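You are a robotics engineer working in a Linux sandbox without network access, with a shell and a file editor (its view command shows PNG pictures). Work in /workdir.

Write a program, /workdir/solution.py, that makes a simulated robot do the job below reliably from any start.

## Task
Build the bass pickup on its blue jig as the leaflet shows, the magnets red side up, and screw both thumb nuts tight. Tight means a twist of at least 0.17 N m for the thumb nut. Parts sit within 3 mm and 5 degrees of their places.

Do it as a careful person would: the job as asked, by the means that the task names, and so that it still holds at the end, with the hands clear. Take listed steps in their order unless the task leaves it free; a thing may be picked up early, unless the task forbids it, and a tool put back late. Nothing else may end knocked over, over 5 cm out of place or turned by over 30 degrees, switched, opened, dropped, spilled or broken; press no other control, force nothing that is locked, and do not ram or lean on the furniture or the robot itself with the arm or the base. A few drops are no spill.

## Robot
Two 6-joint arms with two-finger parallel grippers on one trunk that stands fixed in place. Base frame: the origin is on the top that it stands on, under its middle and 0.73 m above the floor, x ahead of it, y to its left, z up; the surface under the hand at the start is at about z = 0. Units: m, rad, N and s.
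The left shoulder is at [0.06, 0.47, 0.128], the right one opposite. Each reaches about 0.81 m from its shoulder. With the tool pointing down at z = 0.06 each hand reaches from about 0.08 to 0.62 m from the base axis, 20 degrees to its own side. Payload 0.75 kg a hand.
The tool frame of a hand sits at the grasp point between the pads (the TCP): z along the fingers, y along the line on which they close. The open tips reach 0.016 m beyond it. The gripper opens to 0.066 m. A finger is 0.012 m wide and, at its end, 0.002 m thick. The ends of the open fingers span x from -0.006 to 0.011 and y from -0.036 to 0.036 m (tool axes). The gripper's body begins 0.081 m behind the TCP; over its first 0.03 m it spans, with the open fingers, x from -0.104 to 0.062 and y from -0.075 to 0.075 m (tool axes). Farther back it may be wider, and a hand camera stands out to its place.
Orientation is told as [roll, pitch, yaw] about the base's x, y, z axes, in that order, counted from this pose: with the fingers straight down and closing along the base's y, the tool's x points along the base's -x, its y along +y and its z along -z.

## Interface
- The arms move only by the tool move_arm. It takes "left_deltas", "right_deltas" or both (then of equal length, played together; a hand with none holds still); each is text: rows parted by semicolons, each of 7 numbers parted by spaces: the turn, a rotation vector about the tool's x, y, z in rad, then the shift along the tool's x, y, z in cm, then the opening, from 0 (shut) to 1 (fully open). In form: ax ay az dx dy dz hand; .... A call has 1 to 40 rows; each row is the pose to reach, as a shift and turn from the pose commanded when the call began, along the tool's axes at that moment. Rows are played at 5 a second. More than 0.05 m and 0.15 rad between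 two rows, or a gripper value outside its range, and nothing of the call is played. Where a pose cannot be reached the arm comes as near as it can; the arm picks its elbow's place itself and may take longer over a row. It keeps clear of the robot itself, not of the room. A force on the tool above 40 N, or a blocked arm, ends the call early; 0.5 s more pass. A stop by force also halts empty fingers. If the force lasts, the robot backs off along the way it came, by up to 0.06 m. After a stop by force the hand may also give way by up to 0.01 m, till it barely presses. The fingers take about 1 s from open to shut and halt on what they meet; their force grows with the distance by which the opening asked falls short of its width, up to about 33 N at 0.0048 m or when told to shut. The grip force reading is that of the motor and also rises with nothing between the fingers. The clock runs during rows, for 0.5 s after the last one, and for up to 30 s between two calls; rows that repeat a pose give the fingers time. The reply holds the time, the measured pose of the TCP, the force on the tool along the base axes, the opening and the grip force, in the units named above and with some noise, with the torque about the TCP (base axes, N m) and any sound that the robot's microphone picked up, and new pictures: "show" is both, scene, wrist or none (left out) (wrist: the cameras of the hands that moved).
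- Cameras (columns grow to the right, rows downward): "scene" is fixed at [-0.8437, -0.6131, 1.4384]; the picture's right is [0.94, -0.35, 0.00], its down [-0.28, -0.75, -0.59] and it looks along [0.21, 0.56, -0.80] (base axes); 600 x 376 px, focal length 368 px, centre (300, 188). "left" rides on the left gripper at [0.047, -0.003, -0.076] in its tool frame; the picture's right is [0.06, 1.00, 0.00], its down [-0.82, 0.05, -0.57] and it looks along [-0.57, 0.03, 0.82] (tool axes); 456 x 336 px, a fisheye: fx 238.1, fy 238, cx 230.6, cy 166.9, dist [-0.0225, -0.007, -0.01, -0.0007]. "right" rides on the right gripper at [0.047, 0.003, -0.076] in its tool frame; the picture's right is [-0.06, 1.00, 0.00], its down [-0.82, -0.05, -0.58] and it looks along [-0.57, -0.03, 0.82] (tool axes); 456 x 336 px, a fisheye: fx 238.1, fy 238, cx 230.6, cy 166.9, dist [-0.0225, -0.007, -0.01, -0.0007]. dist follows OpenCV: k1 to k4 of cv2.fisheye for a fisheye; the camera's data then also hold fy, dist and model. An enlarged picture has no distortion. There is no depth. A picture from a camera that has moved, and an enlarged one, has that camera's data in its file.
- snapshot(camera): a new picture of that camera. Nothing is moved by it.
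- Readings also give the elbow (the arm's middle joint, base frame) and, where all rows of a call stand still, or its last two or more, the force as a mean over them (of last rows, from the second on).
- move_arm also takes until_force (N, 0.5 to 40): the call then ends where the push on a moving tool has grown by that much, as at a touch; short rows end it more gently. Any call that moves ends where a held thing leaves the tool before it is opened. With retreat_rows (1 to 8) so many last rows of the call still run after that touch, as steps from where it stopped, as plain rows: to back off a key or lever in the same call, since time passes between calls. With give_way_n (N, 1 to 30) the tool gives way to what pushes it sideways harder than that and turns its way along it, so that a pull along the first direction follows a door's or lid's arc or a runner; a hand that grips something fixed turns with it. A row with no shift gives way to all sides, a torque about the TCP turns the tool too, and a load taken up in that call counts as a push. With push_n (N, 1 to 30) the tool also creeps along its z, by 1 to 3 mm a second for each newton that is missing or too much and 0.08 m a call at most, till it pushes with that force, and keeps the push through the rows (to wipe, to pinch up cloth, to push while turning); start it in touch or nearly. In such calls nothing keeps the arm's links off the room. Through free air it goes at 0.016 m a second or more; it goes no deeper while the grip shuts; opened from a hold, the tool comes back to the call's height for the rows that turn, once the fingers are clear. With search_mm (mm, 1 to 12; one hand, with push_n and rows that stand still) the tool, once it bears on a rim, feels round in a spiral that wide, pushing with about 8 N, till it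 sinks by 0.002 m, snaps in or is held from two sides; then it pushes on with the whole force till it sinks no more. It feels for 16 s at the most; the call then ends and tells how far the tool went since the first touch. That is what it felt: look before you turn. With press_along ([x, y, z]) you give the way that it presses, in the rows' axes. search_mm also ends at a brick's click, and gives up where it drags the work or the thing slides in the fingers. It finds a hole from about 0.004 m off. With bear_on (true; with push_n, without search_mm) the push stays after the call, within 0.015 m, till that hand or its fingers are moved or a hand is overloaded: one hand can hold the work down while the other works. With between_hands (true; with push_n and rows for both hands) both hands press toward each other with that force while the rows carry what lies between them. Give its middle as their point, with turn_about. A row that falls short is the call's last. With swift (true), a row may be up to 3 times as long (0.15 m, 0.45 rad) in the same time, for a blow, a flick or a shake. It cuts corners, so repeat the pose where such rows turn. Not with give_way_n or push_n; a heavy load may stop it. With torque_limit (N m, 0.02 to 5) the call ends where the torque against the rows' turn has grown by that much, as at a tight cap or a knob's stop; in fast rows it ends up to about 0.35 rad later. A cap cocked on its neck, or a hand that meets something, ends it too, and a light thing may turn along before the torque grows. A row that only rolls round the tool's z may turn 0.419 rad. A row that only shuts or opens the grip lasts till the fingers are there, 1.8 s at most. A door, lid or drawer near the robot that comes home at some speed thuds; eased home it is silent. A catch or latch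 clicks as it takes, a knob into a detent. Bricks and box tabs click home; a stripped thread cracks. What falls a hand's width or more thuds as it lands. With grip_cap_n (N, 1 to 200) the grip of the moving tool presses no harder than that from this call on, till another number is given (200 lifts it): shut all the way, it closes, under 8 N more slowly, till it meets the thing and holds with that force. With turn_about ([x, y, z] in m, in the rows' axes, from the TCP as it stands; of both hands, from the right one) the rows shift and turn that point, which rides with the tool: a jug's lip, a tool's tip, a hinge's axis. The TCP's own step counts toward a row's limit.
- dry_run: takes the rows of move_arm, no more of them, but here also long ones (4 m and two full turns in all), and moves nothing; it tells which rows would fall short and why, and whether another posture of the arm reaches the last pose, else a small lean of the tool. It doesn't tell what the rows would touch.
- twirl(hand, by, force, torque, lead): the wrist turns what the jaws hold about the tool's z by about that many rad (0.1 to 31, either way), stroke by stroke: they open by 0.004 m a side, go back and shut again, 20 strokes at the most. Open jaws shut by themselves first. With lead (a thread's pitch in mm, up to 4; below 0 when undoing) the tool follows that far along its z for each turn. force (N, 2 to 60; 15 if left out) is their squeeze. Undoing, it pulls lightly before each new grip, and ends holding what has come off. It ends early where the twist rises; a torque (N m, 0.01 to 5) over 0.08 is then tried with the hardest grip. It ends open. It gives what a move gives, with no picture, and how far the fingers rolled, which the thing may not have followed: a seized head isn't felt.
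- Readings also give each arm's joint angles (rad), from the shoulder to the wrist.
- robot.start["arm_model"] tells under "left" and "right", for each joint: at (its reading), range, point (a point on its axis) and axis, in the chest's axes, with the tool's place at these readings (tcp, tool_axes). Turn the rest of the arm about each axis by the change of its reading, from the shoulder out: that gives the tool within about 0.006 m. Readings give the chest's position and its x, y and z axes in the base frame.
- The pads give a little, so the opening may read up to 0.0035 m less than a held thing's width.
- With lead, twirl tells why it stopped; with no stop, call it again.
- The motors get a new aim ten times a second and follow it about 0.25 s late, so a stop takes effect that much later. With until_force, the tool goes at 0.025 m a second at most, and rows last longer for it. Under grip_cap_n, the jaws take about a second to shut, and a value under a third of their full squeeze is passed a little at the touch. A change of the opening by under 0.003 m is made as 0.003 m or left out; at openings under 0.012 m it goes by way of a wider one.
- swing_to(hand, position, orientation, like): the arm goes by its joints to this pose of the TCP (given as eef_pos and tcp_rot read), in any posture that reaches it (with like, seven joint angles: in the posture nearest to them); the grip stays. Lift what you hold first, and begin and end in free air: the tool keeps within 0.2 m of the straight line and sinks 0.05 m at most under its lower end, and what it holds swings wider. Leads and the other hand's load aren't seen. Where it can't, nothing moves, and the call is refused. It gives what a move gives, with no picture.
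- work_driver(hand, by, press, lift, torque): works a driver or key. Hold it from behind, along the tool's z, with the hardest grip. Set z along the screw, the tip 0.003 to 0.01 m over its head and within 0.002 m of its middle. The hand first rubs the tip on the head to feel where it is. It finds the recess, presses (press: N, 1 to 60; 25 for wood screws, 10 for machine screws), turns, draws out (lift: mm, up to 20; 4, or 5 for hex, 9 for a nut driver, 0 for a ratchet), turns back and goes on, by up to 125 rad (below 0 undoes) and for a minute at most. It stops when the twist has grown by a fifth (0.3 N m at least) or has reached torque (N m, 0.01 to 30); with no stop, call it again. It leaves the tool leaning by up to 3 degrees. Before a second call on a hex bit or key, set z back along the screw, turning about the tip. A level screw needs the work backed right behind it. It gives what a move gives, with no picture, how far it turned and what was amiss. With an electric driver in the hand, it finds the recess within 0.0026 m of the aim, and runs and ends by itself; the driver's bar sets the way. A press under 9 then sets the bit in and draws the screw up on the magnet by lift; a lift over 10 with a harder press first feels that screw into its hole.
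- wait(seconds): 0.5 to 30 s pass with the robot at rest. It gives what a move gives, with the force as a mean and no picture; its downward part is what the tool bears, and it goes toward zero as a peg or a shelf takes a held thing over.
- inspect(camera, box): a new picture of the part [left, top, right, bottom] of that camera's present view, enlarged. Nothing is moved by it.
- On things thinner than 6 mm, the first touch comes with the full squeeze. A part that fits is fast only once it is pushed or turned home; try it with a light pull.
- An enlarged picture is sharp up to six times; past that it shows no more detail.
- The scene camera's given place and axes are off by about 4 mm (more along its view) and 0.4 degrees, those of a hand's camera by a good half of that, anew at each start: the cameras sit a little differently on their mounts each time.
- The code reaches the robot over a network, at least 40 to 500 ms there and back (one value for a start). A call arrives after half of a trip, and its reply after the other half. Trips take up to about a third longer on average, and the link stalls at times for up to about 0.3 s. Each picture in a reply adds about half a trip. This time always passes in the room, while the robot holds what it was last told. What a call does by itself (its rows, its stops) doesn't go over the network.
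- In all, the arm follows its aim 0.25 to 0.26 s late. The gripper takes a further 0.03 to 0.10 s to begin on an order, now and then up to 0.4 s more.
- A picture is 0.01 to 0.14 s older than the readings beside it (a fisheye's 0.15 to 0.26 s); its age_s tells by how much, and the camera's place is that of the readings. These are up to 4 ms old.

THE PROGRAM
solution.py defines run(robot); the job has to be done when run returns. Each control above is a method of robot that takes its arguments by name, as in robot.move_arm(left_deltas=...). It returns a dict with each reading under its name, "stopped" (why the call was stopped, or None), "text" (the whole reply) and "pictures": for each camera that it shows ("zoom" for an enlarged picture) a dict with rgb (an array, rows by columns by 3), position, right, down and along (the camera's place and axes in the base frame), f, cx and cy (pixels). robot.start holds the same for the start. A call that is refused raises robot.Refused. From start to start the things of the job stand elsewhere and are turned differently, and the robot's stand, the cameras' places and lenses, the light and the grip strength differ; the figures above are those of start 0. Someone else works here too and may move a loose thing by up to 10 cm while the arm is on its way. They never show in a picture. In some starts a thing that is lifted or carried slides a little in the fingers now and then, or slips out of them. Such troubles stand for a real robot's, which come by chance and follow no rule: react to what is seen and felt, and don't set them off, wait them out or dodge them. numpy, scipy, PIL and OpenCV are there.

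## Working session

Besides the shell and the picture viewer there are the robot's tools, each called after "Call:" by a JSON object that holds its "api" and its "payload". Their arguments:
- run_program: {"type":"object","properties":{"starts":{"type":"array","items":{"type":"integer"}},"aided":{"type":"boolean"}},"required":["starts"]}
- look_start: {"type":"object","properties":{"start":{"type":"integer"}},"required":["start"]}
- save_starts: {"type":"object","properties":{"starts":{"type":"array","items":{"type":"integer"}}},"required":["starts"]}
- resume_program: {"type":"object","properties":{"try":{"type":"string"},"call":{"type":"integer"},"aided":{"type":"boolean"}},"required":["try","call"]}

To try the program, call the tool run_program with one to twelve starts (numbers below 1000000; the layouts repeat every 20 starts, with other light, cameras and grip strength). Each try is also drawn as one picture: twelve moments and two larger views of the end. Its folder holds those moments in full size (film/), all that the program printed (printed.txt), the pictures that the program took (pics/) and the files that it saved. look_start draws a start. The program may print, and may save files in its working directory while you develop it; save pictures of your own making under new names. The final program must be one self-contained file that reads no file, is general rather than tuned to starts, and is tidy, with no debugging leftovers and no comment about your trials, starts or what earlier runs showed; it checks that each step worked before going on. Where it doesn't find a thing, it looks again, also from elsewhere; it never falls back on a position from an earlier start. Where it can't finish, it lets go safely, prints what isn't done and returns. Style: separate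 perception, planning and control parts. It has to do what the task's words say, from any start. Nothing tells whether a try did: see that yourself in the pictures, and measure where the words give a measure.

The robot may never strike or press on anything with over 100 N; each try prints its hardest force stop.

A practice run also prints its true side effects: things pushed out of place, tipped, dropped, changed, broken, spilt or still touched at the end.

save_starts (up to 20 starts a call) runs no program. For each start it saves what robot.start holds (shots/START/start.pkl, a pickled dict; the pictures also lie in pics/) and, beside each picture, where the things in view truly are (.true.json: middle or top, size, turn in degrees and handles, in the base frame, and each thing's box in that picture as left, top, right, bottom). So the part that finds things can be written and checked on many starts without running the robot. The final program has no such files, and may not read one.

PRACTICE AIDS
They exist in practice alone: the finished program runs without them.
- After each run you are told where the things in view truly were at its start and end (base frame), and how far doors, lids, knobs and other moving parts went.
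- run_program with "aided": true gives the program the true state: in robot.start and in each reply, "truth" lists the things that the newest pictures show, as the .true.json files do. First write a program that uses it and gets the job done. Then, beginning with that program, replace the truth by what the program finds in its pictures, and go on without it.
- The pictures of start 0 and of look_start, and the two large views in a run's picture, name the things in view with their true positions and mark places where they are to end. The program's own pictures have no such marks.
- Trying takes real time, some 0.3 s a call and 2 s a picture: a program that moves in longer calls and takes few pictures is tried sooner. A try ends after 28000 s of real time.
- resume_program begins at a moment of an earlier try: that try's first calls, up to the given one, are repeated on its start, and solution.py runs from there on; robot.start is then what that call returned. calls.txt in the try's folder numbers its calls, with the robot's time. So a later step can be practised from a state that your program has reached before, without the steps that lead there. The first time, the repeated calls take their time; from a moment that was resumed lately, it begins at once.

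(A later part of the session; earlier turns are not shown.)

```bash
    LANDMARK_VIEWS = ((0.2, 0, 0.3), (0.21, 1.3, 0), (0.26, -0.6, -0.3), (0.18, -1.57, 0), (0.26, -1.57, 0.35), (0.2, -2.9, 0))
    JIG_VIEWS = ((0.22, -2.6, 0), (0.2, -1.57, -0.15), (0.22, -0.6, -0.3))
    LANDMARK_TOPS = {FRAME: BOARD_TOP + REST_HEIGHT + 8 * MM, HOLDER: HOLDER_TOP, JIG: JIG_TOP}
    SURE = 0.38

    def __init__(self, crew):
        self.crew, self.bench, self.planner = crew, crew.bench, crew.planner
        self.refuted = []

    # ---- calibration ----

    def calibrate(self):
        """Each arm views its fingers, a flat landmark on its side and the jig from several postures."""
        calibration = Calibration(list(self.crew.arms))
        for arm, landmark in zip(self.crew.arms.values(), (FRAME, HOLDER)):
            self._view_landmark(calibration, arm, landmark, self.LANDMARK_VIEWS)
            view = arm.photograph(self.FINGER_BOX)
            calibration.add(view, acquire(view, fingers(view.width), view.tool, 8 * MM))
            self._view_landmark(calibration, arm, JIG, self.JIG_VIEWS)
        jig = calibration.places[JIG]
        self.bench.jig = jig if jig[0, 1] > 0 else jig @ rot_z(np.pi)
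        self.bench.fixed = [Thing(HOLDER, calibration.places[HOLDER])]
        say("calibrated", [(s.name, m[:3, 3] * 1e3) for s, m in calibration.places.items()], [k.errors * 1e3 for k in self.crew.arms])  # dev

    def _view_landmark(self, calibration, arm, shape, stances):
        """Adds the views to the calibration; starts over if they do not agree, as when the thing was moved."""
        side = np.sign(arm.linkage.shoulder[1])
        for attempt in range(4):
            kept = len(calibration.records)
            known = shape in calibration.places
            if not known and not self._spot_landmark(calibration, arm, shape, attempt):
                continue
            for distance, yaw, pitch in stances:
                m = calibration.places[shape]
                if self.crew.travel(arm, self.planner.viewpoint(arm.linkage, m[:3, 3], distance, side * yaw, pitch), 0.04):
                    view = arm.look_at(carry(m, shape.corners), 22 * MM)
                    found = self._fit_landmark(view, shape, m)
                    say(" landmark", shape.name, round(found.score, 2), difference(m, found.pose) * 1e3); show(view, found)  # dev
                    if found.score > 0.3:
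                        calibration.add(view, found)
                        calibration.solve()
            if calibration.agreeing(kept) > len(stances) / 2:
                return
            del calibration.records[kept:]
            if not known:
                del calibration.places[shape]
        raise Failure("the %s was not found" % shape.name)

    def _spot_landmark(self, calibration, arm, shape, attempt):
        """Finds a landmark roughly, in one wide picture."""
        side = np.sign(arm.linkage.shoulder[1])
        x, y = ((0.3, 0.0), (0.36, 0.06), (0.26, -0.06), (0.33, 0.12))[attempt]
        target = np.array([x, side * (y + (0.06 if shape is JIG else 0.21)), BOARD_TOP])
        self.crew.travel(arm, self.planner.viewpoint(arm.linkage, target, 0.29, 0, row=85), 0.04)
        view = arm.photograph((100, 0, 360, 190))
        foot = np.r_[0, 0, self.LANDMARK_TOPS[shape] + shape.lowest(np.eye(4))]
        rough = search([view], shape, target * (1, 1, 0) + foot - (0.12, 0.14, 0), target * (1, 1, 0) + foot + (0.12, 0.14, 0), 4)
        found = max((self._fit_landmark(view, shape, level(s.pose)) for s in rough), key=lambda s: s.score, default=None)
        say(" spot", shape.name, [round(s.score, 2) for s in rough], found.score, found.pose[:3, 3] * 1e3); show(view, found)  # dev
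        if found is None or found.score < 0.3:
            return False
        calibration.places[shape] = raised(level(found.pose), self.LANDMARK_TOPS[shape] - found.pose[2, 3])
        return True

    @staticmethod
    def _fit_landmark(view, shape, m):
        """Fits a level landmark, trying several distances since the camera's height is not yet known."""
        starts = [shift(*share * (view.eye - m[:3, 3])) @ m for share in (0, -0.05, 0.05)]
        spread = np.r_[[0.02] * 3, [0.02 if shape is JIG else 0.1] * 3]
        return max((acquire(view, shape, start, 35 * MM, 0.14, spread=spread) for start in starts), key=lambda s: s.score)

    # ---- surveys ----

    def _views_of(self, stations, distance):
        """A picture from each station: a point on the board and the yaw to look at it with."""
        views = []
        for target, yaw in stations:
            target = np.r_[target, BOARD_TOP]
            nearest = self.crew.arm_for(target)
            for arm in sorted(self.crew.arms.values(), key=lambda arm: arm is not nearest):
                if self.crew.travel(arm, self.planner.viewpoint(arm.linkage, target, distance, yaw, row=85), arm.FULL_WIDTH):
                    views.append(arm.photograph(self.SURVEY_BOX))
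                    break
        return views

    def survey(self, shapes, stagger=0.0, height=21 * MM):
        """Looks over the whole bench for the parts of these shapes that are not accounted for."""
        x, y = self.bench.jig[:2, 3]
        columns = y + stagger + np.array([-0.35, -0.19, -0.03, 0.13, 0.29])
        stations = []
        for side in (columns[columns < 0], columns[columns >= 0][::-1]):
            facing = -np.sign(side[0]) * 3.0
            rows = [(x + dx + stagger / 3, column) for k, column in enumerate(side) for dx in (-0.08, 0.07)[::(-1) ** k]]
            stations += [(target, 0.0) for target in rows] + [(target, facing) for target in rows[::-1]]
        views = self._views_of(stations, 0.29)
        self._take_stock(views, shapes, np.array([0.08, y - 0.47, 0]), np.array([x + 0.2, y + 0.42, height]))
        if not self.bench.free_spots:
            self.bench.free_spots = free_spots(views, self.bench.jig)

    def search_around(self, shape, place, span, height=21 * MM):
        """Looks for a part near a place, from all round."""
        side = -np.sign(self.crew.arm_for(place).linkage.shoulder[1])
        views = self._views_of([(place[:2], side * yaw) for yaw in (-1.4, 0, 1.5, 3.0)], 0.15 + 1.2 * span)
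        self._take_stock(views, [shape], np.r_[place[:2] - span, 0], np.r_[place[:2] + span, height])

    def _take_stock(self, views, shapes, low, high):
        for shape in shapes:
            for lies in [[lie] for lie in shape.lies] if shape is POLE else [shape.lies]:
                missing = (sum(seat.shape is shape and seat not in self.bench.built for seat in SEATS)
                           - sum(part.shape is shape for part in self.bench.loose))
                if missing > 0 and views:
                    self._add_best(views, shape, lies, missing, low, high)

    def _add_best(self, views, shape, lies, missing, low, high):
        for view in views:
            view.others = self.bench.things()
        sightings = search(views, shape, low, high, missing + 5, lies)
        for found in sightings:
            found.score -= 0.2 * sum(other.shape is shape and np.linalg.norm(other.middle - found.middle) < 6 * MM for other in self.refuted)
        say(" stock", shape.name, [(round(s.score, 2), *np.round(s.middle * 1e3).astype(int).tolist()) for s in sightings[:missing + 2]])  # dev
        for found in sorted(sightings, key=lambda found: -found.score):
            if missing and found.score > self.SURE and self.bench.elbowroom(found) > -2.5 * MM:
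                found.pose = self.bench.grounded(shape, shape.squared(right_way_up(views, found).pose, 8 * DEG))
                self.bench.loose.append(found)
                missing -= 1

    def forget(self, part):
        self.bench.loose.remove(part)
        self.refuted.append(part)

    # ---- close looks ----

    def sight_part(self, arm, part, m):
        """A loose part as the hand sees it from close by, or None if it is not there."""
        shape = part.shape
        view = arm.look_at(carry(m, shape.corners), 8 * MM)
        view.others = self.bench.things(but=part)
        swing = 0.0 if shape.is_round and abs(m[2, 2]) > 0.9 else 0.07
        found = acquire(view, shape, m, 7 * MM, swing, spread=spread_at(m, 6 * MM, 3 * MM, 0.08, 0.1), blur=3.0)
        flat = shape.squared(found.pose)
        if flat is not found.pose:
            found = fit([view], shape, flat, spread_at(flat, 2 * MM, 2 * MM, 0.006, 0.05), 0.6 * MM)
        if shape.doubles:
            found = right_way_up([view], found)
        say("  sight", shape.name, round(found.score, 2), found.count, difference(m, found.pose) * 1e3); show(view, found)  # dev
        return found if found.score > 0.3 and found.count > 20 else None

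    def sight_stack(self, view, seat, jig, screens, span):
        """The jig's pose, judged by the part that guides this seat."""
        shape, offset = (JIG, np.eye(4)) if seat.guide is None else (seat.guide.shape, seat.guide.offset)
        view.others = self.bench.stack(jig, but=[seat.guide]) + screens
        spread = spread_at(jig, span, span / 2, 0.005, 0.015)
        found = acquire(view, shape, jig @ offset, span, spread=spread)
        say("  stack", shape.name, round(found.score, 2), found.count, difference(jig @ offset, found.pose) * 1e3)  # dev
        self.last = found  # dev
        return found.pose @ inverse(offset) if found.score > 0.2 else jig

    def sight_held(self, view, shape, held, span):
        """The pose of the part in the hand, in the tool's frame."""
        view.others = []
        m = view.tool @ held
        spread = np.sqrt(np.r_[np.square([span, 0.5 * MM, span]) @ held[:3, :3] ** 2,
                               np.square([0.03, 25 * span, 0.03]) @ held[:3, :3] ** 2])
        found = acquire(view, shape, m, span, 25 * span, view.tool[:3, 1], spread)
        say("  held", shape.name, round(found.score, 2), found.count, difference(m, found.pose) * 1e3)  # dev
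        self.last_held = found  # dev
        return inverse(view.tool) @ found.pose if found.score > 0.2 else held

    def sight_fit(self, arm, seat, jig, held, span):
        """The held part and its seat in one picture, so that the arm's own errors drop out."""
        view = arm.look_at(np.vstack([carry(arm.tool @ held, seat.shape.corners), self._surroundings(seat, jig)]), 3 * MM + span)
        held = self.sight_held(view, seat.shape, held, span)
        jig = self.sight_stack(view, seat, jig, [Thing(seat.shape, view.tool @ held)], span)
        show(view, self.last, self.last_held)  # dev
        return jig, held

    @staticmethod
    def _surroundings(seat, jig):
        """What a picture has to show for the seat's guide to be found in it."""
        if seat.guide is None:
            return carry(jig, JIG.corners[JIG.corners[:, 0] * seat.offset[0, 3] >= 0])
        return carry(jig @ seat.offset, block(max(25 * MM, seat.shape.radius), 14 * MM, 0, -3 * MM))

    def sight_seated(self, arm, seat, jig, m):
        """A part that was let go at its seat, and by how much it is off."""
        view = arm.look_at(np.vstack([carry(m, seat.shape.corners), self._surroundings(seat, jig)]), 6 * MM)
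        seen = self.sight_stack(view, seat, jig, [Thing(seat.shape, m)], 3 * MM)
        m = seen @ inverse(jig) @ m
        view.others = self.bench.stack(seen)
        spread = spread_at(m, 1.5 * MM, 3 * MM, 0.03, 0.03)
        heights = np.arange(0, seat.entry + 2 * MM, 2 * MM)
        found = max((fit([view], seat.shape, raised(m, height), spread, 1.2 * MM) for height in heights),
                    key=lambda s: (s.score - 0.2) * s.count)
        say("  seated", seat.shape.name, round(found.score, 2), found.count, difference(m, found.pose) * 1e3); show(view, self.last, found)  # dev
        return replace(found, pose=self.bench.jig @ inverse(seen) @ found.pose), difference(m, found.pose)
E
cat >> src/25_search.py <<'E'


def free_spots(views, jig):
    """Spots on the board near the jig where the views show no edges."""
    cell = 2 * MM
    x, y = np.meshgrid(np.arange(-0.25, 0.25, cell), np.arange(-0.15, 0.16, cell))
    points = carry(level(jig), np.dstack([x, y, np.full_like(x, BOARD_TOP - jig[2, 3])]))
    edgy, seen = np.zeros((2, *x.shape))
    for view in views:
        pixels, tones = view.pixels(points), view.tones("colour")
        inside = view.lens.holds(pixels, 4) & (sample(view.uncovered(), pixels)[..., 0] == 1)
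        edgy += inside * (np.linalg.norm(grain_of(sample(tones.image, pixels), 2 * tones.faint), axis=2) > 0.5)
        seen += inside
    room = cell * cv2.distanceTransform(np.pad((seen > 1) & (edgy < 0.6 * seen), 1).astype(np.uint8), cv2.DIST_L2, 5)[1:-1, 1:-1]
    return list(points[::10, ::10][room[::10, ::10] > 22 * MM][:, :2])
E
python3 - <<'E'
p='/workdir/src/35_calib.py';s=open(p).read()
s=s.replace('''        def misses(x):
            errors, places = unpack(x)
            rows = [x]
            for view, shape, relative, weight in self.records:
                tool = view.linkage.true_tool(view.q, errors[view.linkage])
                seen = tool @ view.linkage.true_mount(errors[view.linkage]) @ relative
                rows.append(weight @ difference(seen, places.get(shape, tool)))
            return np.concatenate(rows)

        x = least_squares(misses, np.zeros(size + 4 * len(self.places)), max_nfev=4).x
        errors, self.places = unpack(least_squares(misses, x, loss="cauchy", f_scale=2.5, max_nfev=8).x)
''','''        def misses(x):
            errors, places = unpack(x)
            return np.concatenate([x] + [record.weight @ record.miss(errors[record.view.linkage], places)
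                                         for record in self.records])

        x = least_squares(misses, np.zeros(size + 4 * len(self.places)), max_nfev=3).x
        errors, self.places = unpack(least_squares(misses, x, loss="cauchy", f_scale=2.5, max_nfev=6).x)
''')
s=s.replace('''        for view, *_ in self.records:
            view.locate()
''','''
    def agreeing(self, first):
        """How many of the records from this one on fit the solution."""
        return sum(np.linalg.norm(record.miss(record.view.linkage.errors, self.places)[:3]) < 3 * MM
                   for record in self.records[first:])
''')
s=s.replace("self.records.append((view, sighting.shape, view.from_base @ sighting.pose, weight))","self.records.append(Record(view, sighting.shape, view.from_base @ sighting.pose, weight))")
s=s.replace('''class Calibration:''','''@dataclass
class Record:
    """A shape's pose in the frame of the camera that saw it."""
    view: View
    shape: Shape
    relative: np.ndarray
    weight: np.ndarray

    def miss(self, errors, places):
        """From where it is seen to where it is; the fingers are where the tool is."""
        tool = self.view.linkage.true_tool(self.view.q, errors)
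        return difference(tool @ self.view.linkage.true_mount(errors) @ self.relative, places.get(self.shape, tool))


class Calibration:''')
s=s.replace('''            places = {shape: shift(*move[:3]) @ m @ rot_z(move[3])
''','''            places = {shape: shift(*move[:2], move[2] + TOPS[shape] - m[2, 3]) @ m @ rot_z(move[3])
''')
s=s.replace('''@dataclass
class Record''','''TOPS = {FRAME: BOARD_TOP + REST_HEIGHT + 8 * MM, HOLDER: HOLDER_TOP, JIG: JIG_TOP}


@dataclass
class Record''')
open(p,'w').write(s)
p='/workdir/src/60_scout.py';s=open(p).read()
s=s.replace("    LANDMARK_TOPS = {FRAME: BOARD_TOP + REST_HEIGHT + 8 * MM, HOLDER: HOLDER_TOP, JIG: JIG_TOP}\n","").replace("self.LANDMARK_TOPS","TOPS")
open(p,'w').write(s)
p='/workdir/src/10_parts.py';s=open(p).read()
s=s.replace("for coil in coils for x in POLE_X]","for x in POLE_X for coil in coils]")
open(p,'w').write(s)
E
cat > src/70_job.py <<'E'


# ======================================================================================
# The job
# ======================================================================================

class Builder:
    """Fills the seats one by one, checking each step and trying anew where one fails."""

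    ATTEMPTS = 10

    def __init__(self, robot):
        self.robot = robot
        self.crew = Crew(robot)
        self.bench, self.planner = self.crew.bench, self.crew.planner
        self.scout = Scout(self.crew)

    def prepare(self):
        self.scout.calibrate()
        self.scout.survey([FRAME, COVER, PLATE, COIL, MAGNET, NUT, POLE])

    def fill(self, seat):
        for attempt in range(self.ATTEMPTS):
            self.planner.unrest = 0.15 * attempt
            part, move = self._next_move(seat, attempt)
            say("MOVE", seat.shape.name, attempt, part.middle * 1e3, describe(self, move))  # dev
            arm = self.crew.arms[move.linkage]
            if not self._pick(arm, part, move):
                continue
            if move.seat is None:
                self._set_down(arm, part.shape, move)
            elif self._build_in(arm, move):
                self.bench.built.append(seat)
                return
        raise Failure("the %s did not go in" % seat.shape.name)

    def _next_move(self, seat, attempt):
        """The handiest loose part for the seat and its move; the bench is searched while there is none."""
        place = carry(self.bench.jig, seat.offset[:3, 3])
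        for stagger in (0.05, -0.05, 0.0, None):
            parts = [part for part in self.bench.loose if part.shape is seat.shape]
            parts.sort(key=lambda part: turns_needed(part.shape, part.pose) + np.linalg.norm(part.middle - place))
            for part in parts:
                move = self.planner.plan(part, seat)
                if move:
                    return part, move
                self.scout.forget(part)
            if stagger is not None:
                self.scout.survey([seat.shape], stagger, self.bench.safe_height())
        raise Failure("no %s was found where a hand can take it" % seat.shape.name)

    # ---- taking and putting down ----

    def _pick(self, arm, part, move):
        """Looks at the part from close by, takes it and lifts it."""
        shape, grasp, m = part.shape, move.grasp, move.pick.pose
        standoff = arm.linkage.joints_for(m @ grasp.tool @ shift(z=-STANDOFF))
        if not self.crew.travel(arm, standoff, move.pick.opening):
            return False
        found = self.scout.sight_part(arm, part, m)
        if found is None:
            self.scout.forget(part)
            self.scout.search_around(shape, part.middle, 0.11)
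            return False
        part.pose = self.bench.grounded(shape, found.pose)
        change = difference(m, part.pose)
        if np.linalg.norm(change[:3]) > 6 * MM or np.linalg.norm(change[3:]) > 8 * DEG:
            return False
        target = found.pose @ grasp.tool
        yaw = 0.1 if shape.is_round else 0.02
        above = target @ shift(z=-7 * MM)
        arm.straight(above)
        arm.settle(above, FINGERTIP, 1.2 * MM, 2 * MM, yaw, 4)
        arm.straight(target, 5 * MM)
        arm.settle(target, FINGERTIP, 0.9 * MM, 0.6 * MM, yaw, 5)
        if gap(arm.tool @ shift(*FINGERTIP), target @ shift(*FINGERTIP)) < 2.5 * MM:
            arm.grip(0)
            say("  gripped", arm.width * 1e3, arm.reply[arm.side + "_grip_force"], difference(target, arm.tool) * 1e3)  # dev
            if arm.holds(grasp.width):
                self.bench.loose.remove(part)
                arm.straight(raised(arm.tool, LIFT), 7 * MM)
                return self._still_holds(arm, shape, grasp)
            arm.grip(move.pick.opening)
        arm.straight(target @ shift(z=-STANDOFF))
        return False

    def _still_holds(self, arm, shape, grasp):
        """Whether the part is still in the hand; if not, it is looked for below."""
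        if arm.holds(grasp.width):
            return True
        say("  LOST", arm.width * 1e3)  # dev
        self.scout.search_around(shape, carry(arm.tool, FINGERTIP), 0.11, self.bench.safe_height())
        return False

    def _carry(self, arm, shape, grasp, tool):
        for _ in range(3):
            arrived = self.crew.travel(arm, arm.linkage.joints_for(tool), load=Thing(shape, inverse(grasp.tool)))
            if not self._still_holds(arm, shape, grasp):
                return False
            if arrived:
                break
        return True

    def _let_go(self, arm, opening):
        arm.grip(opening)
        arm.straight(arm.tool @ shift(z=-STANDOFF), 7 * MM)

    def _set_down(self, arm, shape, move):
        """Stands the held part on a free spot."""
        m, grasp = move.place.pose, move.grasp
        if not self._carry(arm, shape, grasp, raised(m @ grasp.tool, 12 * MM)):
            return
        held = inverse(grasp.tool)
        held = self.scout.sight_held(arm.look_at(carry(arm.tool @ held, shape.corners), 8 * MM), shape, held, 5 * MM)
        above = raised(m @ inverse(held), 4 * MM)
        arm.straight(above, 5 * MM)
        arm.settle(above, held[:3, 3], 3 * MM, 1.5 * MM, 0.1, 3)
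        for _ in range(4):
            height = arm.tool[2, 3]
            arm.dip(2.5 * MM)
            if height - arm.tool[2, 3] < 1.2 * MM:
                break
        say("  set down", (arm.tool @ held)[:3, 3] * 1e3, m[:3, 3] * 1e3)  # dev
        arm.play([arm.q] * 2)
        self.bench.loose.append(Thing(shape, self.bench.grounded(shape, shape.squared(arm.tool @ held))))
        self._let_go(arm, move.place.opening)

    # ---- building in ----

    def _build_in(self, arm, move):
        """Carries the held part to its seat, sets it in and checks that it sits there."""
        seat, grasp = move.seat, move.grasp
        offset = inverse(self.bench.jig) @ move.place.pose
        if not self._carry(arm, seat.shape, grasp, raised(move.place.pose @ grasp.tool, seat.entry + HOVER)):
            return False
        jig, held = self.scout.sight_fit(arm, seat, self.bench.jig, inverse(grasp.tool), 5 * MM)
        for _ in range(5):
            arm.straight(jig @ shift(z=seat.entry + 2.5 * MM) @ offset @ inverse(held), 5 * MM)
            if not self._still_holds(arm, seat.shape, grasp):
                return False
            jig, held = self.scout.sight_fit(arm, seat, jig, held, 1.5 * MM)
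            if self._insert(arm, move, jig, offset, held):
                break
        if seat.shape is NUT:
            return self._screw_on(arm, move, jig, offset, held)
        self._let_go(arm, move.place.opening)
        found, off = self.scout.sight_seated(arm, seat, jig, jig @ offset)
        if found.score > 0.25 and np.linalg.norm(off[:3]) < 1.5 * MM and np.linalg.norm(off[3:]) < 3 * DEG:
            return True
        if found.score > Scout.SURE:
            self.bench.loose.append(found)
        else:
            self.scout.search_around(seat.shape, found.middle, 0.06, self.bench.safe_height())
        return False

    def _insert(self, arm, move, jig, offset, held):
        """Lines the part up just above its guide and lowers it in; tells whether it went in."""
        seat, shape = move.seat, move.seat.shape

        def tool_at(height):
            return jig @ shift(z=height) @ offset @ inverse(held)

        def height():
            return (inverse(jig) @ arm.tool @ held)[2, 3] - offset[2, 3]

        release = max(0.0, move.place.drop + (offset @ move.grasp.tool - offset @ inverse(held))[2, 3])
        inside = max(release, seat.entry - 4 * MM)
        q = arm.linkage.joints_for(tool_at(seat.entry))
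        if q is None:
            return False
        foot = carry(held, (0, 0, shape.lowest(np.eye(4))))
        arm.settle(arm.linkage.true_tool(q + arm.shoulder_turn(2.2 * MM)), foot, 0.6 * MM, 1.2 * MM, 0.6 * MM / shape.radius)
        arm.dip(height() - inside + 0.5 * MM)
        say("  dipped", height() * 1e3, inside * 1e3, release * 1e3, difference(tool_at(height()), arm.tool) * 1e3)  # dev
        if height() > inside + 1.2 * MM:
            arm.wiggle(1.5 * MM, height() - inside)
            say("  wiggled", height() * 1e3, difference(tool_at(height()), arm.tool) * 1e3)  # dev
        if height() > inside + 1.2 * MM:
            return False
        if height() > release + 0.7 * MM:
            arm.straight(tool_at(release), 4 * MM)
            say("  lowered", height() * 1e3, difference(tool_at(height()), arm.tool) * 1e3)  # dev
        if height() > release + 2 * MM:
            arm.wiggle(1 * MM, min(height() - release, 5 * MM))
            say("  wiggled", height() * 1e3, difference(tool_at(height()), arm.tool) * 1e3)  # dev
        return height() < max(release + 2 * MM, seat.entry - seat.catch)

    def _screw_on(self, arm, move, jig, offset, held):
        raise Failure("nut")

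    def finish(self):
        for arm in self.crew.arms.values():
            self.crew.park(arm)


def run(robot):
    builder = Builder(robot)
    try:
        builder.prepare()
        for seat in SEATS:
            builder.fill(seat)
    except Failure as failure:
        print("Not finished:", failure)
    builder.finish()
E
cat > dev/harness.py <<'E'
# ---------------- dev harness (not part of the final program) ----------------
import pickle as _pk, time as _time, traceback as _tb, io as _io, sys as _sys, os as _os, base64 as _b64, zlib as _zl
SLIPS = []; SHOWN = []
class Rec:
    """Records every call and reply."""
    def __init__(s, robot):
        s._r = robot; s.start = robot.start; s.Refused = robot.Refused; s.log = [('start', {}, robot.start)]; s.truth = robot.start.get('truth'); s.n = 0; s.t = 0
    def __getattr__(s, name):
        f = getattr(s._r, name)
        def call(**kw):
            r = f(**kw); s.n += 1; s.t = r.get('time', s.t)
            s.log.append((name, kw, r))
            if r.get('truth'): s.truth = r['truth']
            return r
        return call
    def mark(s, tag, **kw): s.log.append(('mark', dict(tag=tag, **kw), {}))
_OUT = None; REC = None
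def _fmt(a):
    if isinstance(a, (float, np.floating)): return '%.2f' % a
    if isinstance(a, np.ndarray): return '[' + ' '.join('%.1f' % v for v in a.ravel()) + ']'
    if isinstance(a, (list, tuple)): return '(' + ' '.join(_fmt(v) for v in a) + ')'
    return str(a)
def say(*a):
    if REC is None: print(*map(_fmt, a)); return
    print('[%d %.0fs]' % (REC.n, REC.t), *map(_fmt, a), file=_OUT); _OUT.flush()
SHAPES = {s.name: s for s in (JIG, HOLDER, PLATE, FRAME, MAGNET, COIL, POLE, COVER, NUT)}
def show(view, *found):
    """Saves the view with the fitted edges drawn on it, and what is needed to fit it again."""
    if REC is None: return
    im = np.ascontiguousarray(view.rgb.copy())
    for c, f in zip([(0, 255, 0), (255, 0, 255), (0, 255, 255)], found):
        if f is None: continue
        keep = view.others; view.others = [o for o in keep if o.shape is not f.shape or gap(o.pose, f.pose) > 0.004]
        for p in view.pixels(carry(f.pose, view.edges_of(f.shape, f.pose)[:, :3])).round().astype(int): im[p[1], p[0]] = c
        view.others = keep
    im = np.ascontiguousarray(im[::-1, ::-1]); cv2.putText(im, '%d %s' % (REC.n, ' '.join('%.2f' % f.score for f in found if f)), (3, 12), 0, 0.42, (0, 255, 0), 1)
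    _os.makedirs('o', exist_ok=True); cv2.imwrite('o/%04d.png' % REC.n, im[..., ::-1])
    SHOWN.append(dict(n=REC.n, errors=view.linkage.errors, others=[(o.shape.name, o.pose) for o in view.others], found=[(f.shape.name, f.pose) for f in found if f]))
def describe(b, m):
    t0, t1 = m.pick.pose @ m.grasp.tool, m.place.pose @ m.grasp.tool
    return [b.crew.arms[m.linkage].side, 'seat' if m.seat else 'SPOT', 'cost', m.cost, 'lean', (np.pi - tilt(t0)) / DEG, (np.pi - tilt(t1)) / DEG, 'open', m.pick.opening * 1e3, 'drop', m.place.drop * 1e3, t1[:3, 3] * 1e3]
def state_of(b):
    T = lambda ts: [(t.shape.name, t.pose) for t in ts]
    return dict(arms=[dict(errors=a.linkage.errors, bias=a.bias, aim=a.aim, sent=a.sent, opening=a.opening, out=a in b.crew.out) for a in b.crew.arms.values()],
                jig=b.bench.jig, fixed=T(b.bench.fixed), loose=T(b.bench.loose), built=len(b.bench.built), spots=b.bench.free_spots)
def restore(b, st, reply=None):
    T = lambda ts: [Thing(SHAPES[n], m) for n, m in ts]
    for a, d in zip(b.crew.arms.values(), st['arms']):
        a.linkage.errors, a.bias, a.aim, a.sent, a.opening = d['errors'], d['bias'].copy(), d['aim'].copy(), d['sent'], d['opening']
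        if not d['out']: b.crew.out.discard(a)
        if reply is not None: a.read(reply)
    b.bench.jig, b.bench.fixed, b.bench.loose, b.bench.built, b.bench.free_spots = st['jig'], T(st['fixed']), T(st['loose']), SEATS[:st['built']], st['spots']
RESUME = None; LAST = 17; BODY = None; STATES = {}
def _body(robot):
    if RESUME:
        start, n, st = _pk.loads(_zl.decompress(_b64.b64decode(RESUME))); reply = robot.start
        if 'left_eef_pos' not in reply: reply = st['reply']
        robot.start = start; robot.n = n; robot.log[0] = ('start', {}, start); robot.log.append(('resume', dict(n=n), reply)); b = Builder(robot); restore(b, st, reply)
    else:
        b = Builder(robot); b.prepare()
    if BODY: return BODY(b)
    try:
        for seat in SEATS[len(b.bench.built):LAST]:
            STATES[robot.n] = dict(state_of(b), reply=[r for _, _, r in robot.log if 'left_eef_pos' in r][-1]); say('=== STATE', len(b.bench.built))
            _pk.dump(STATES, open('states.pkl', 'wb'))
            b.fill(seat)
    except Failure as failure:
        say('FAILURE', failure); print('Not finished:', failure)
    STATES[robot.n] = dict(state_of(b), reply=[r for _, _, r in robot.log if 'left_eef_pos' in r][-1]); say('=== STATE', len(b.bench.built))
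    b.finish()
def run(robot):
    global _OUT, REC
    _OUT = open('dev.txt', 'w'); REC = Rec(robot); t = _time.time()
    try: _body(REC)
    except Exception: say(_tb.format_exc()); print(_tb.format_exc()[-600:])
    say('real %.0f s, cpu %.0f s' % (_time.time() - t, _time.process_time()))
    _pk.dump(REC.log, open('log.pkl', 'wb')); _pk.dump((SLIPS, SHOWN), open('extra.pkl', 'wb')); _pk.dump(STATES, open('states.pkl', 'wb'))
E
cat > build.py <<'E'
"""build.py final | build.py [last=N] [resume=RUN:CALL] [extra.py]"""
import sys,glob,re,pickle,base64,zlib
src=''.join(open(f).read() for f in sorted(glob.glob('/workdir/src/*.py')))
har=open('/workdir/dev/harness.py').read()
open('/workdir/dev/sol.py','w').write(src+'\n\n'+har)
if sys.argv[1:]==['final']:
    out=''.join(l for l in src.splitlines(True) if not l.rstrip().endswith('# dev'))
else:
    out=src+'\n\n'+har
    for a in sys.argv[1:]:
        if a.startswith('last='): out+='\nLAST = %d\n'%int(a[5:])
        elif a.startswith('resume='):
            run,n=a[7:].split(':');d=glob.glob('/workdir/runs/'+run+'*')[0]
            start=dict(pickle.load(open(d+'/log.pkl','rb'))[0][2]);st=pickle.load(open(d+'/states.pkl','rb'))[int(n)]
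            start['pictures']={k:dict(p,rgb=p['rgb']*0) for k,p in start['pictures'].items()}
            out+='\nRESUME = %r\n'%base64.b64encode(zlib.compress(pickle.dumps((start,int(n),st))))
        else: out+='\n\n'+open(a).read()
open('/workdir/solution.py','w').write(out)
E
python3 build.py; cd dev; cat > b.py <<'E'
from sol import *
import pickle,time,json
st=pickle.load(open('../shots/0/start.pkl','rb'))
class R: start=st
for run in '0126':
  b=Builder(R);E,P=pickle.load(open(f'cal{run}.pkl','rb'));b.bench.jig=P['jig'];b.bench.fixed=[Thing(HOLDER,P['wooden holder'])]
  b.bench.loose=[Thing(SHAPES[k],m) for k,m in pickle.load(open(f'known{run}.pkl','rb'))[2:]]
  for t in b.bench.loose: t.pose=b.bench.grounded(t.shape,t.shape.squared(t.pose,8*DEG))
  for x,y in[(.45,-.1),(.47,-.25),(.2,-.12),(.22,-.26),(.3,-.24),(.36,-.28),(.15,-.3)]: b.bench.loose.append(Thing(POLE,b.bench.grounded(POLE,shift(x,y,.037 if x>.17 else .025))))
  b.bench.loose.append(Thing(POLE,shift(.46,-.32,.0168)@rot_z(1)@rot_x(np.pi/2)))
  b.bench.free_spots=[np.array([x,P['jig'][1,3]+y]) for x in(.2,.22,.24) for y in(-.1,-.05,0,.05)]
  print('run',run,P['jig'][:3,3])
  for seat in SEATS:
    for k in range(4):
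      t=time.time();place=carry(b.bench.jig,seat.offset[:3,3])
      part=min([p for p in b.bench.loose if p.shape is seat.shape],key=lambda p:turns_needed(p.shape,p.pose)+np.linalg.norm(p.middle-place))
      m=b.planner.plan(part,seat);say(seat.shape.name,part.middle*1e3,tilt(part.pose)/DEG,m and describe(b,m),time.time()-t)
      if not m or m.seat: break
      part.pose=m.place.pose
    b.bench.loose.remove(part);b.bench.built.append(seat)
E
python3 b.py 2>&1 | cut -c1-150
```

```text
run 0 [0.31461877 0.03161739 0.03742325]
baseplate [226.5 237.4 20.5] 0.00 (left seat cost 0.06 lean 0.00 0.00 open 64.00 drop 2.75 [314.6 28.1 51.2]) 0.03
spacer frame [311.6 236.5 24.0] 0.00 (left seat cost 0.01 lean 0.00 0.00 open 64.00 drop 0.00 [314.7 35.2 57.4]) 0.01
bar magnet [384.3 200.7 21.9] 0.00 (left seat cost 0.32 lean 0.00 0.00 open 22.00 drop 4.70 [314.8 54.7 59.7]) 0.12
bar magnet [385.0 270.7 21.9] 0.00 (left seat cost 0.32 lean 0.00 0.00 open 22.00 drop 4.70 [314.4 8.6 59.7]) 0.11
wound coil [422.8 -207.3 22.9] 0.00 (right seat cost 1.11 lean 9.00 9.00 open 27.00 drop 0.00 [326.2 26.1 67.2]) 0.09
wound coil [158.2 -164.4 17.8] 34.87 None 0.05
pole piece [450.0 -100.0 24.5] 0.00 (right seat cost 0.36 lean 9.00 9.00 open 23.50 drop 6.24 [322.6 56.2 72.2]) 0.10
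pole piece [200.0 -120.0 24.5] 0.00 (right seat cost 0.36 lean 9.00 9.00 open 23.50 drop 6.24 [298.5 57.5 72.2]) 0.42
pole piece [300.0 -240.0 24.5] 0.00 (right seat cost 0.36 lean 9.00 9.00 open 23.50 drop 6.24 [326.3 35.6 72.2]) 0.36
pole piece [220.0 -260.0 24.5] 0.00 (right seat cost 0.35 lean 0.00 0.00 open 23.50 drop 5.50 [303.1 37.7 72.9]) 0.47
pole piece [360.0 -280.0 24.5] 0.00 (right seat cost 0.16 lean 0.00 0.00 open 23.50 drop 5.50 [326.1 18.5 72.9]) 0.19
pole piece [470.0 -250.0 24.5] 0.00 (right seat cost 0.13 lean 0.00 0.00 open 23.50 drop 5.50 [300.4 19.7 72.9]) 0.20
pole piece [150.0 -300.0 12.5] 0.00 (right seat cost 0.97 lean 18.00 18.00 open 23.50 drop 6.87 [327.8 -4.0 71.2]) 0.30
pole piece [449.5 -313.2 16.8] 90.00 (right seat cost 6.35 lean 36.00 54.00 open 23.50 drop 8.25 [295.7 -3.7 70.5]) 0.38
pickup cover [422.5 30.7 20.0] 0.00 (left seat cost 0.06 lean 0.00 0.00 open 64.80 drop 0.00 [314.7 35.2 68.9]) 0.03
thumb nut [190.1 110.8 25.0] 0.00 (left seat cost 0.01 lean 0.00 0.00 open 37.60 drop 0.00 [315.1 91.6 84.4]) 0.02
thumb nut [126.5 -61.0 13.0] 0.00 (right SPOT cost 1.14 lean 18.00 18.00 open 37.60 drop 0.00 [247.3 31.6 44.3]) 0.13
thumb nut [240.0 31.6 25.0] 0.00 (right seat cost 0.00 lean 0.00 0.00 open 37.60 drop 0.00 [314.1 -28.4 84.4]) 0.02
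run 1 [0.32052182 0.03531452 0.03697994]
baseplate [230.0 240.6 21.3] 0.00 (left seat cost 0.06 lean 0.00 0.00 open 64.00 drop 2.75 [320.5 31.8 50.7]) 0.01
spacer frame [314.9 239.7 24.1] 0.00 (left seat cost 0.01 lean 0.00 0.00 open 64.00 drop 0.00 [320.6 38.9 57.0]) 0.01
bar magnet [388.6 204.7 23.4] 0.01 (left seat cost 0.32 lean 0.01 0.00 open 22.00 drop 4.70 [320.7 58.4 59.3]) 0.10
bar magnet [387.7 274.1 21.9] 0.00 (left seat cost 0.32 lean 0.00 0.00 open 22.00 drop 4.70 [320.3 12.3 59.3]) 0.11
wound coil [274.0 -169.6 22.9] 0.00 (right seat cost 0.21 lean 9.00 9.00 open 36.00 drop 0.00 [332.1 29.8 66.8]) 0.03
wound coil [170.9 -110.7 18.4] 23.57 (left SPOT cost 2.66 lean 22.72 9.00 open 36.00 drop 0.00 [240.0 29.6 42.5]) 0.70
wound coil [240.0 35.3 22.9] 0.00 (left seat cost 1.42 lean 0.00 0.00 open 36.00 drop 3.15 [308.9 31.9 74.8]) 0.57
pole piece [450.0 -100.0 24.5] 0.00 (right seat cost 0.49 lean 9.00 9.00 open 23.50 drop 6.24 [328.5 59.9 71.8]) 0.08
pole piece [200.0 -120.0 24.5] 0.00 (right seat cost 0.37 lean 9.00 9.00 open 23.50 drop 6.44 [309.1 58.5 71.8]) 0.34
pole piece [300.0 -240.0 24.5] 0.00 (right seat cost 0.35 lean 9.00 9.00 open 23.50 drop 6.24 [333.3 45.8 72.9]) 0.35
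pole piece [220.0 -260.0 24.5] 0.00 (right seat cost 0.35 lean 9.00 9.00 open 23.50 drop 6.44 [309.0 39.5 71.8]) 0.36
pole piece [360.0 -280.0 24.5] 0.00 (right seat cost 0.33 lean 0.00 0.00 open 23.50 drop 5.70 [328.9 24.0 72.5]) 0.51
pole piece [470.0 -250.0 24.5] 0.00 (right seat cost 0.14 lean 0.00 0.00 open 23.50 drop 5.50 [306.3 23.4 72.5]) 0.19
pole piece [150.0 -300.0 12.5] 0.00 (right seat cost 0.95 lean 18.00 18.00 open 23.50 drop 6.87 [324.9 8.6 70.8]) 0.27
pole piece [449.5 -313.2 16.8] 90.00 (right seat cost 6.35 lean 36.00 54.00 open 23.50 drop 8.25 [298.6 -2.9 64.3]) 0.13
pickup cover [444.1 -17.1 20.0] 0.00 (right seat cost 0.22 lean 9.00 9.00 open 64.80 drop 0.00 [320.5 37.1 68.9]) 0.02
thumb nut [118.2 46.8 13.0] 0.00 (left SPOT cost 1.10 lean 18.00 18.00 open 37.60 drop 0.00 [240.6 35.3 46.5]) 0.07
thumb nut [240.0 35.3 25.0] 0.00 (left seat cost 0.01 lean 0.00 0.00 open 37.60 drop 0.00 [321.1 95.3 84.0]) 0.02
thumb nut [137.3 -20.6 13.0] 0.00 (left SPOT cost 1.11 lean 18.00 18.00 open 37.60 drop 0.00 [240.0 35.9 46.5]) 0.09
thumb nut [240.0 35.3 25.0] 0.00 (right seat cost 0.01 lean 0.00 0.00 open 37.60 drop 0.00 [320.0 -24.7 84.0]) 0.01
run 2 [0.32302255 0.03452408 0.03708119]
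baseplate [233.1 239.0 20.4] 0.00 (left seat cost 0.06 lean 0.00 0.00 open 64.00 drop 2.75 [323.0 31.0 50.8]) 0.01
spacer frame [318.0 239.0 24.3] 0.00 (left seat cost 0.01 lean 0.00 0.00 open 64.00 drop 0.00 [323.0 38.1 57.1]) 0.01
bar magnet [391.0 203.8 22.1] 0.00 (left seat cost 0.32 lean 0.00 0.00 open 22.00 drop 4.70 [323.0 57.6 59.4]) 0.09
bar magnet [391.0 273.7 22.5] 0.00 (left seat cost 0.32 lean 0.00 0.00 open 22.00 drop 4.70 [323.0 11.5 59.4]) 0.10
wound coil [275.8 -170.1 26.8] 0.00 (right seat cost 0.21 lean 9.00 9.00 open 36.00 drop 0.00 [334.6 29.1 66.9]) 0.03
wound coil [155.0 -126.5 11.0] 90.00 None 0.29
pole piece [450.0 -100.0 24.5] 0.00 (right seat cost 0.49 lean 9.00 9.00 open 23.50 drop 6.24 [330.8 59.2 71.9]) 0.05
pole piece [200.0 -120.0 24.5] 0.00 (right seat cost 0.35 lean 9.00 9.00 open 23.50 drop 6.44 [311.4 57.6 71.9]) 0.34
pole piece [300.0 -240.0 24.5] 0.00 (right seat cost 0.35 lean 9.00 9.00 open 23.50 drop 6.24 [335.7 45.1 73.0]) 0.33
pole piece [220.0 -260.0 24.5] 0.00 (right seat cost 0.35 lean 9.00 9.00 open 23.50 drop 6.24 [312.2 45.4 73.0]) 0.35
pole piece [360.0 -280.0 24.5] 0.00 (right seat cost 0.35 lean 9.00 9.00 open 23.50 drop 6.24 [336.2 25.0 73.0]) 0.46
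pole piece [470.0 -250.0 24.5] 0.00 (right seat cost 0.15 lean 0.00 0.00 open 23.50 drop 5.70 [312.3 21.6 72.6]) 0.21
pole piece [150.0 -300.0 12.5] 0.00 (right seat cost 0.96 lean 18.00 18.00 open 23.50 drop 6.87 [327.4 6.0 70.9]) 0.28
pole piece [449.5 -313.2 16.8] 90.00 (right seat cost 6.34 lean 36.00 54.00 open 23.50 drop 8.28 [316.4 -2.5 70.2]) 0.37
pickup cover [377.9 355.9 20.0] 0.00 (left seat cost 0.02 lean 0.00 0.00 open 64.80 drop 0.00 [323.0 38.1 68.6]) 0.01
thumb nut [203.2 114.6 25.0] 0.00 (left seat cost 0.01 lean 0.00 0.00 open 37.60 drop 0.00 [323.0 94.5 84.1]) 0.01
thumb nut [231.0 -27.4 25.0] 0.00 (right seat cost 0.01 lean 0.00 0.00 open 37.60 drop 0.00 [323.0 -25.5 84.1]) 0.02
run 6 [0.31913056 0.03188843 0.0375664 ]
baseplate [231.5 237.9 20.2] 0.00 (left seat cost 0.06 lean 0.00 0.00 open 64.00 drop 2.75 [319.1 28.3 51.3]) 0.01
spacer frame [316.5 237.0 23.8] 0.00 (left seat cost 0.01 lean 0.00 0.00 open 64.00 drop 0.00 [319.2 35.4 57.6]) 0.01
bar magnet [389.1 201.2 22.3] 0.00 (left seat cost 0.33 lean 0.00 0.00 open 22.00 drop 4.90 [319.4 54.9 59.9]) 0.12
bar magnet [389.9 271.0 21.9] 0.00 (left seat cost 0.33 lean 0.00 0.00 open 22.00 drop 4.90 [318.9 8.8 59.9]) 0.12
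wound coil [263.7 -128.3 22.9] 0.00 (right seat cost 0.21 lean 9.00 9.00 open 36.00 drop 0.00 [330.7 26.4 67.4]) 0.03
wound coil [178.4 -134.9 18.6] 0.02 (right seat cost 1.46 lean 0.02 0.00 open 36.00 drop 3.15 [307.5 28.5 75.4]) 0.20
pole piece [450.0 -100.0 24.5] 0.00 (right seat cost 0.40 lean 9.00 9.00 open 23.50 drop 6.24 [327.1 56.4 72.4]) 0.08
pole piece [200.0 -120.0 24.5] 0.00 (right seat cost 0.36 lean 9.00 9.00 open 23.50 drop 6.24 [308.6 61.8 73.5]) 0.36
pole piece [300.0 -240.0 24.5] 0.00 (right seat cost 0.35 lean 9.00 9.00 open 23.50 drop 6.24 [332.2 42.0 73.5]) 0.36
pole piece [220.0 -260.0 24.5] 0.00 (right seat cost 0.36 lean 9.00 9.00 open 23.50 drop 6.24 [307.6 43.1 73.5]) 0.43
pole piece [360.0 -280.0 24.5] 0.00 (right seat cost 0.24 lean 0.00 0.00 open 23.50 drop 5.70 [327.5 20.5 73.1]) 0.20
pole piece [470.0 -250.0 24.5] 0.00 (right seat cost 0.14 lean 0.00 0.00 open 23.50 drop 5.50 [304.9 20.0 73.1]) 0.22
pole piece [150.0 -300.0 12.5] 0.00 (right seat cost 0.96 lean 18.00 18.00 open 23.50 drop 7.07 [323.5 5.2 71.4]) 0.29
pole piece [449.5 -313.2 16.8] 90.00 (right seat cost 6.33 lean 36.00 54.00 open 23.50 drop 8.25 [297.2 -6.3 64.9]) 0.37
pickup cover [433.7 10.8 20.0] 0.00 (left seat cost 0.21 lean 9.00 9.00 open 64.80 drop 0.00 [319.1 33.7 69.5]) 0.02
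thumb nut [239.9 27.0 25.0] 0.00 (left seat cost 0.01 lean 0.00 0.00 open 37.60 drop 0.00 [319.8 91.9 84.6]) 0.02
thumb nut [155.2 102.8 8.5] 72.14 None 0.02
```

```bash
cd /workdir; python3 build.py last=4
```

```text
(no output)
```

Call:
{"api": "run_program", "payload": {"starts": [6,5,7], "aided": true}}

```text
start 6: the program ran to its end; ended at 781 s after 413 calls; force stops 0; side effects: none; picture: runs/013_start6/film.png
truly, at the start (base frame, m): baseplate middle [0.23, 0.24, 0.021], turned -90.0 degrees; spacer frame middle [0.315, 0.24, 0.024], turned -90.0 degrees; bar magnet middle [0.388, 0.275, 0.023], turned -90.0 degrees; bar magnet middle [0.388, 0.205, 0.023], turned -90.0 degrees; wound coil middle [0.181, -0.132, 0.018], turned -171.0 degrees; wound coil middle [0.266, -0.126, 0.024], turned -94.0 degrees; pole piece middle [0.454, -0.118, 0.025], turned 144.0 degrees; pole piece middle [0.442, -0.149, 0.025], turned -78.0 degrees; pole piece middle [0.269, -0.291, 0.025], turned 133.0 degrees; pole piece middle [0.348, -0.296, 0.025], turned -165.0 degrees; pole piece middle [0.484, -0.177, 0.025], turned -75.0 degrees; pole piece middle [0.435, -0.272, 0.025], turned 134.0 degrees; pole piece middle [0.474, -0.273, 0.025], turned 135.0 degrees; pole piece middle [0.307, -0.086, 0.025], turned -51.0 degrees; pickup cover middle [0.435, 0.015, 0.02], turned 102.0 degrees; thumb nut middle [0.156, 0.104, 0.01], turned 94.0 degrees
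truly, at the end (base frame, m): baseplate middle [0.32, 0.035, 0.041], turned 90.0 degrees; spacer frame middle [0.321, 0.034, 0.058], turned 90.0 degrees; bar magnet middle [0.388, 0.275, 0.023], turned -90.0 degrees; bar magnet middle [0.388, 0.205, 0.023], turned -90.0 degrees; wound coil middle [0.181, -0.132, 0.018], turned -171.0 degrees; wound coil middle [0.266, -0.126, 0.024], turned -94.0 degrees; pole piece middle [0.442, -0.149, 0.025], turned -78.0 degrees; pole piece middle [0.269, -0.291, 0.025], turned 133.0 degrees; pole piece middle [0.348, -0.296, 0.025], turned -165.0 degrees; pole piece middle [0.435, -0.272, 0.025], turned 134.0 degrees; pole piece middle [0.474, -0.273, 0.025], turned 135.0 degrees; pole piece middle [0.307, -0.086, 0.025], turned -51.0 degrees; pickup cover middle [0.435, 0.015, 0.02], turned 102.0 degrees; thumb nut middle [0.156, 0.104, 0.01], turned 94.0 degrees; thumb nut middle [0.241, 0.029, 0.025], turned 6.0 degrees; teal t-shirt middle [0.29, -0.456, 0.035], its own corners (two of the hem, then the upper outer ends) [[0.285, -0.537, 0.002], [0.267, -0.461, 0.001], [0.388, -0.44, 0.001], [0.217, -0.517, 0.003]], the middle of its top edge [0.343, -0.364, 0.002], 17% lying open
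Not finished: no spacer frame was found where a hand can take it

start 5: the program ran to its end; ended at 715 s after 372 calls; force stops 0; side effects: none; picture: runs/013_start5/film.png
truly, at the start (base frame, m): baseplate middle [0.23, 0.24, 0.021], turned -90.0 degrees; spacer frame middle [0.315, 0.24, 0.024], turned -90.0 degrees; bar magnet middle [0.388, 0.275, 0.023], turned -90.0 degrees; bar magnet middle [0.388, 0.205, 0.023], turned -90.0 degrees; wound coil middle [0.267, -0.168, 0.025], turned -132.0 degrees; wound coil middle [0.467, -0.222, 0.021], turned 95.0 degrees; pole piece middle [0.265, 0.146, 0.025], turned -55.0 degrees; pole piece middle [0.43, -0.244, 0.025], turned 30.0 degrees; pole piece middle [0.314, -0.233, 0.025], turned -13.0 degrees; pole piece middle [0.179, -0.205, 0.025], turned -115.0 degrees; pole piece middle [0.439, -0.117, 0.025], turned -172.0 degrees; pole piece middle [0.354, -0.335, 0.025], turned -169.0 degrees; pole piece middle [0.194, -0.179, 0.025], turned 78.0 degrees; pole piece middle [0.162, -0.099, 0.013], turned 172.0 degrees; pickup cover middle [0.447, 0.081, 0.02], turned -104.0 degrees; thumb nut middle [0.196, 0.029, 0.025], turned -156.0 degrees
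truly, at the end (base frame, m): baseplate middle [0.32, 0.035, 0.041], turned -90.0 degrees; spacer frame middle [0.32, 0.035, 0.047], turned -90.0 degrees; bar magnet middle [0.388, 0.275, 0.023], turned -90.0 degrees; bar magnet middle [0.388, 0.205, 0.023], turned -90.0 degrees; wound coil middle [0.267, -0.168, 0.025], turned -132.0 degrees; wound coil middle [0.467, -0.222, 0.021], turned 95.0 degrees; pole piece middle [0.265, 0.146, 0.025], turned -55.0 degrees; pole piece middle [0.43, -0.244, 0.025], turned 30.0 degrees; pole piece middle [0.314, -0.233, 0.025], turned -13.0 degrees; pole piece middle [0.179, -0.205, 0.025], turned -115.0 degrees; pole piece middle [0.439, -0.117, 0.025], turned -172.0 degrees; pole piece middle [0.354, -0.335, 0.025], turned -169.0 degrees; pole piece middle [0.194, -0.179, 0.025], turned 78.0 degrees; pole piece middle [0.162, -0.099, 0.013], turned 172.0 degrees; pickup cover middle [0.447, 0.081, 0.02], turned -104.0 degrees; thumb nut middle [0.196, 0.029, 0.025], turned -156.0 degrees
Not finished: the spacer frame did not go in

start 7: the program ran to its end; ended at 670 s after 336 calls; force stops 0; side effects: none; picture: runs/013_start7/film.png
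truly, at the start (base frame, m): baseplate middle [0.23, 0.29, 0.021], turned -90.0 degrees; spacer frame middle [0.315, 0.29, 0.024], turned -90.0 degrees; bar magnet middle [0.388, 0.325, 0.023], turned -90.0 degrees; bar magnet middle [0.388, 0.255, 0.023], turned -90.0 degrees; wound coil middle [0.452, -0.069, 0.023], turned 175.0 degrees; wound coil middle [0.353, -0.231, 0.021], turned -4.0 degrees; pole piece middle [0.39, 0.175, 0.025], turned -138.0 degrees; pole piece middle [0.454, -0.119, 0.025], turned 130.0 degrees; pole piece middle [0.202, -0.146, 0.025], turned 127.0 degrees; pole piece middle [0.282, -0.218, 0.025], turned 176.0 degrees; pole piece middle [0.484, -0.211, 0.025], turned -169.0 degrees; pole piece middle [0.345, -0.022, 0.025], turned 0.0 degrees; pole piece middle [0.403, -0.269, 0.025], turned 139.0 degrees; pole piece middle [0.496, -0.156, 0.025], turned 174.0 degrees; pickup cover middle [0.462, 0.07, 0.02], turned 83.0 degrees; thumb nut middle [0.191, 0.117, 0.025], turned -113.0 degrees
truly, at the end (base frame, m): baseplate middle [0.32, 0.085, 0.041], turned -90.0 degrees; spacer frame middle [0.321, 0.084, 0.058], turned -90.0 degrees; bar magnet middle [0.388, 0.325, 0.023], turned -90.0 degrees; bar magnet middle [0.388, 0.255, 0.023], turned -90.0 degrees; wound coil middle [0.452, -0.069, 0.023], turned 175.0 degrees; wound coil middle [0.353, -0.231, 0.021], turned -4.0 degrees; pole piece middle [0.39, 0.175, 0.025], turned -138.0 degrees; pole piece middle [0.454, -0.119, 0.025], turned 130.0 degrees; pole piece middle [0.202, -0.146, 0.025], turned 127.0 degrees; pole piece middle [0.282, -0.218, 0.025], turned 176.0 degrees; pole piece middle [0.484, -0.211, 0.025], turned -169.0 degrees; pole piece middle [0.345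, -0.022, 0.025], turned 0.0 degrees; pole piece middle [0.403, -0.269, 0.025], turned 139.0 degrees; pickup cover middle [0.462, 0.07, 0.02], turned 83.0 degrees; thumb nut middle [0.191, 0.117, 0.025], turned -113.0 degrees; thumb nut middle [0.186, -0.025, 0.025], turned -137.0 degrees
Not finished: no spacer frame was found where a hand can take it
```

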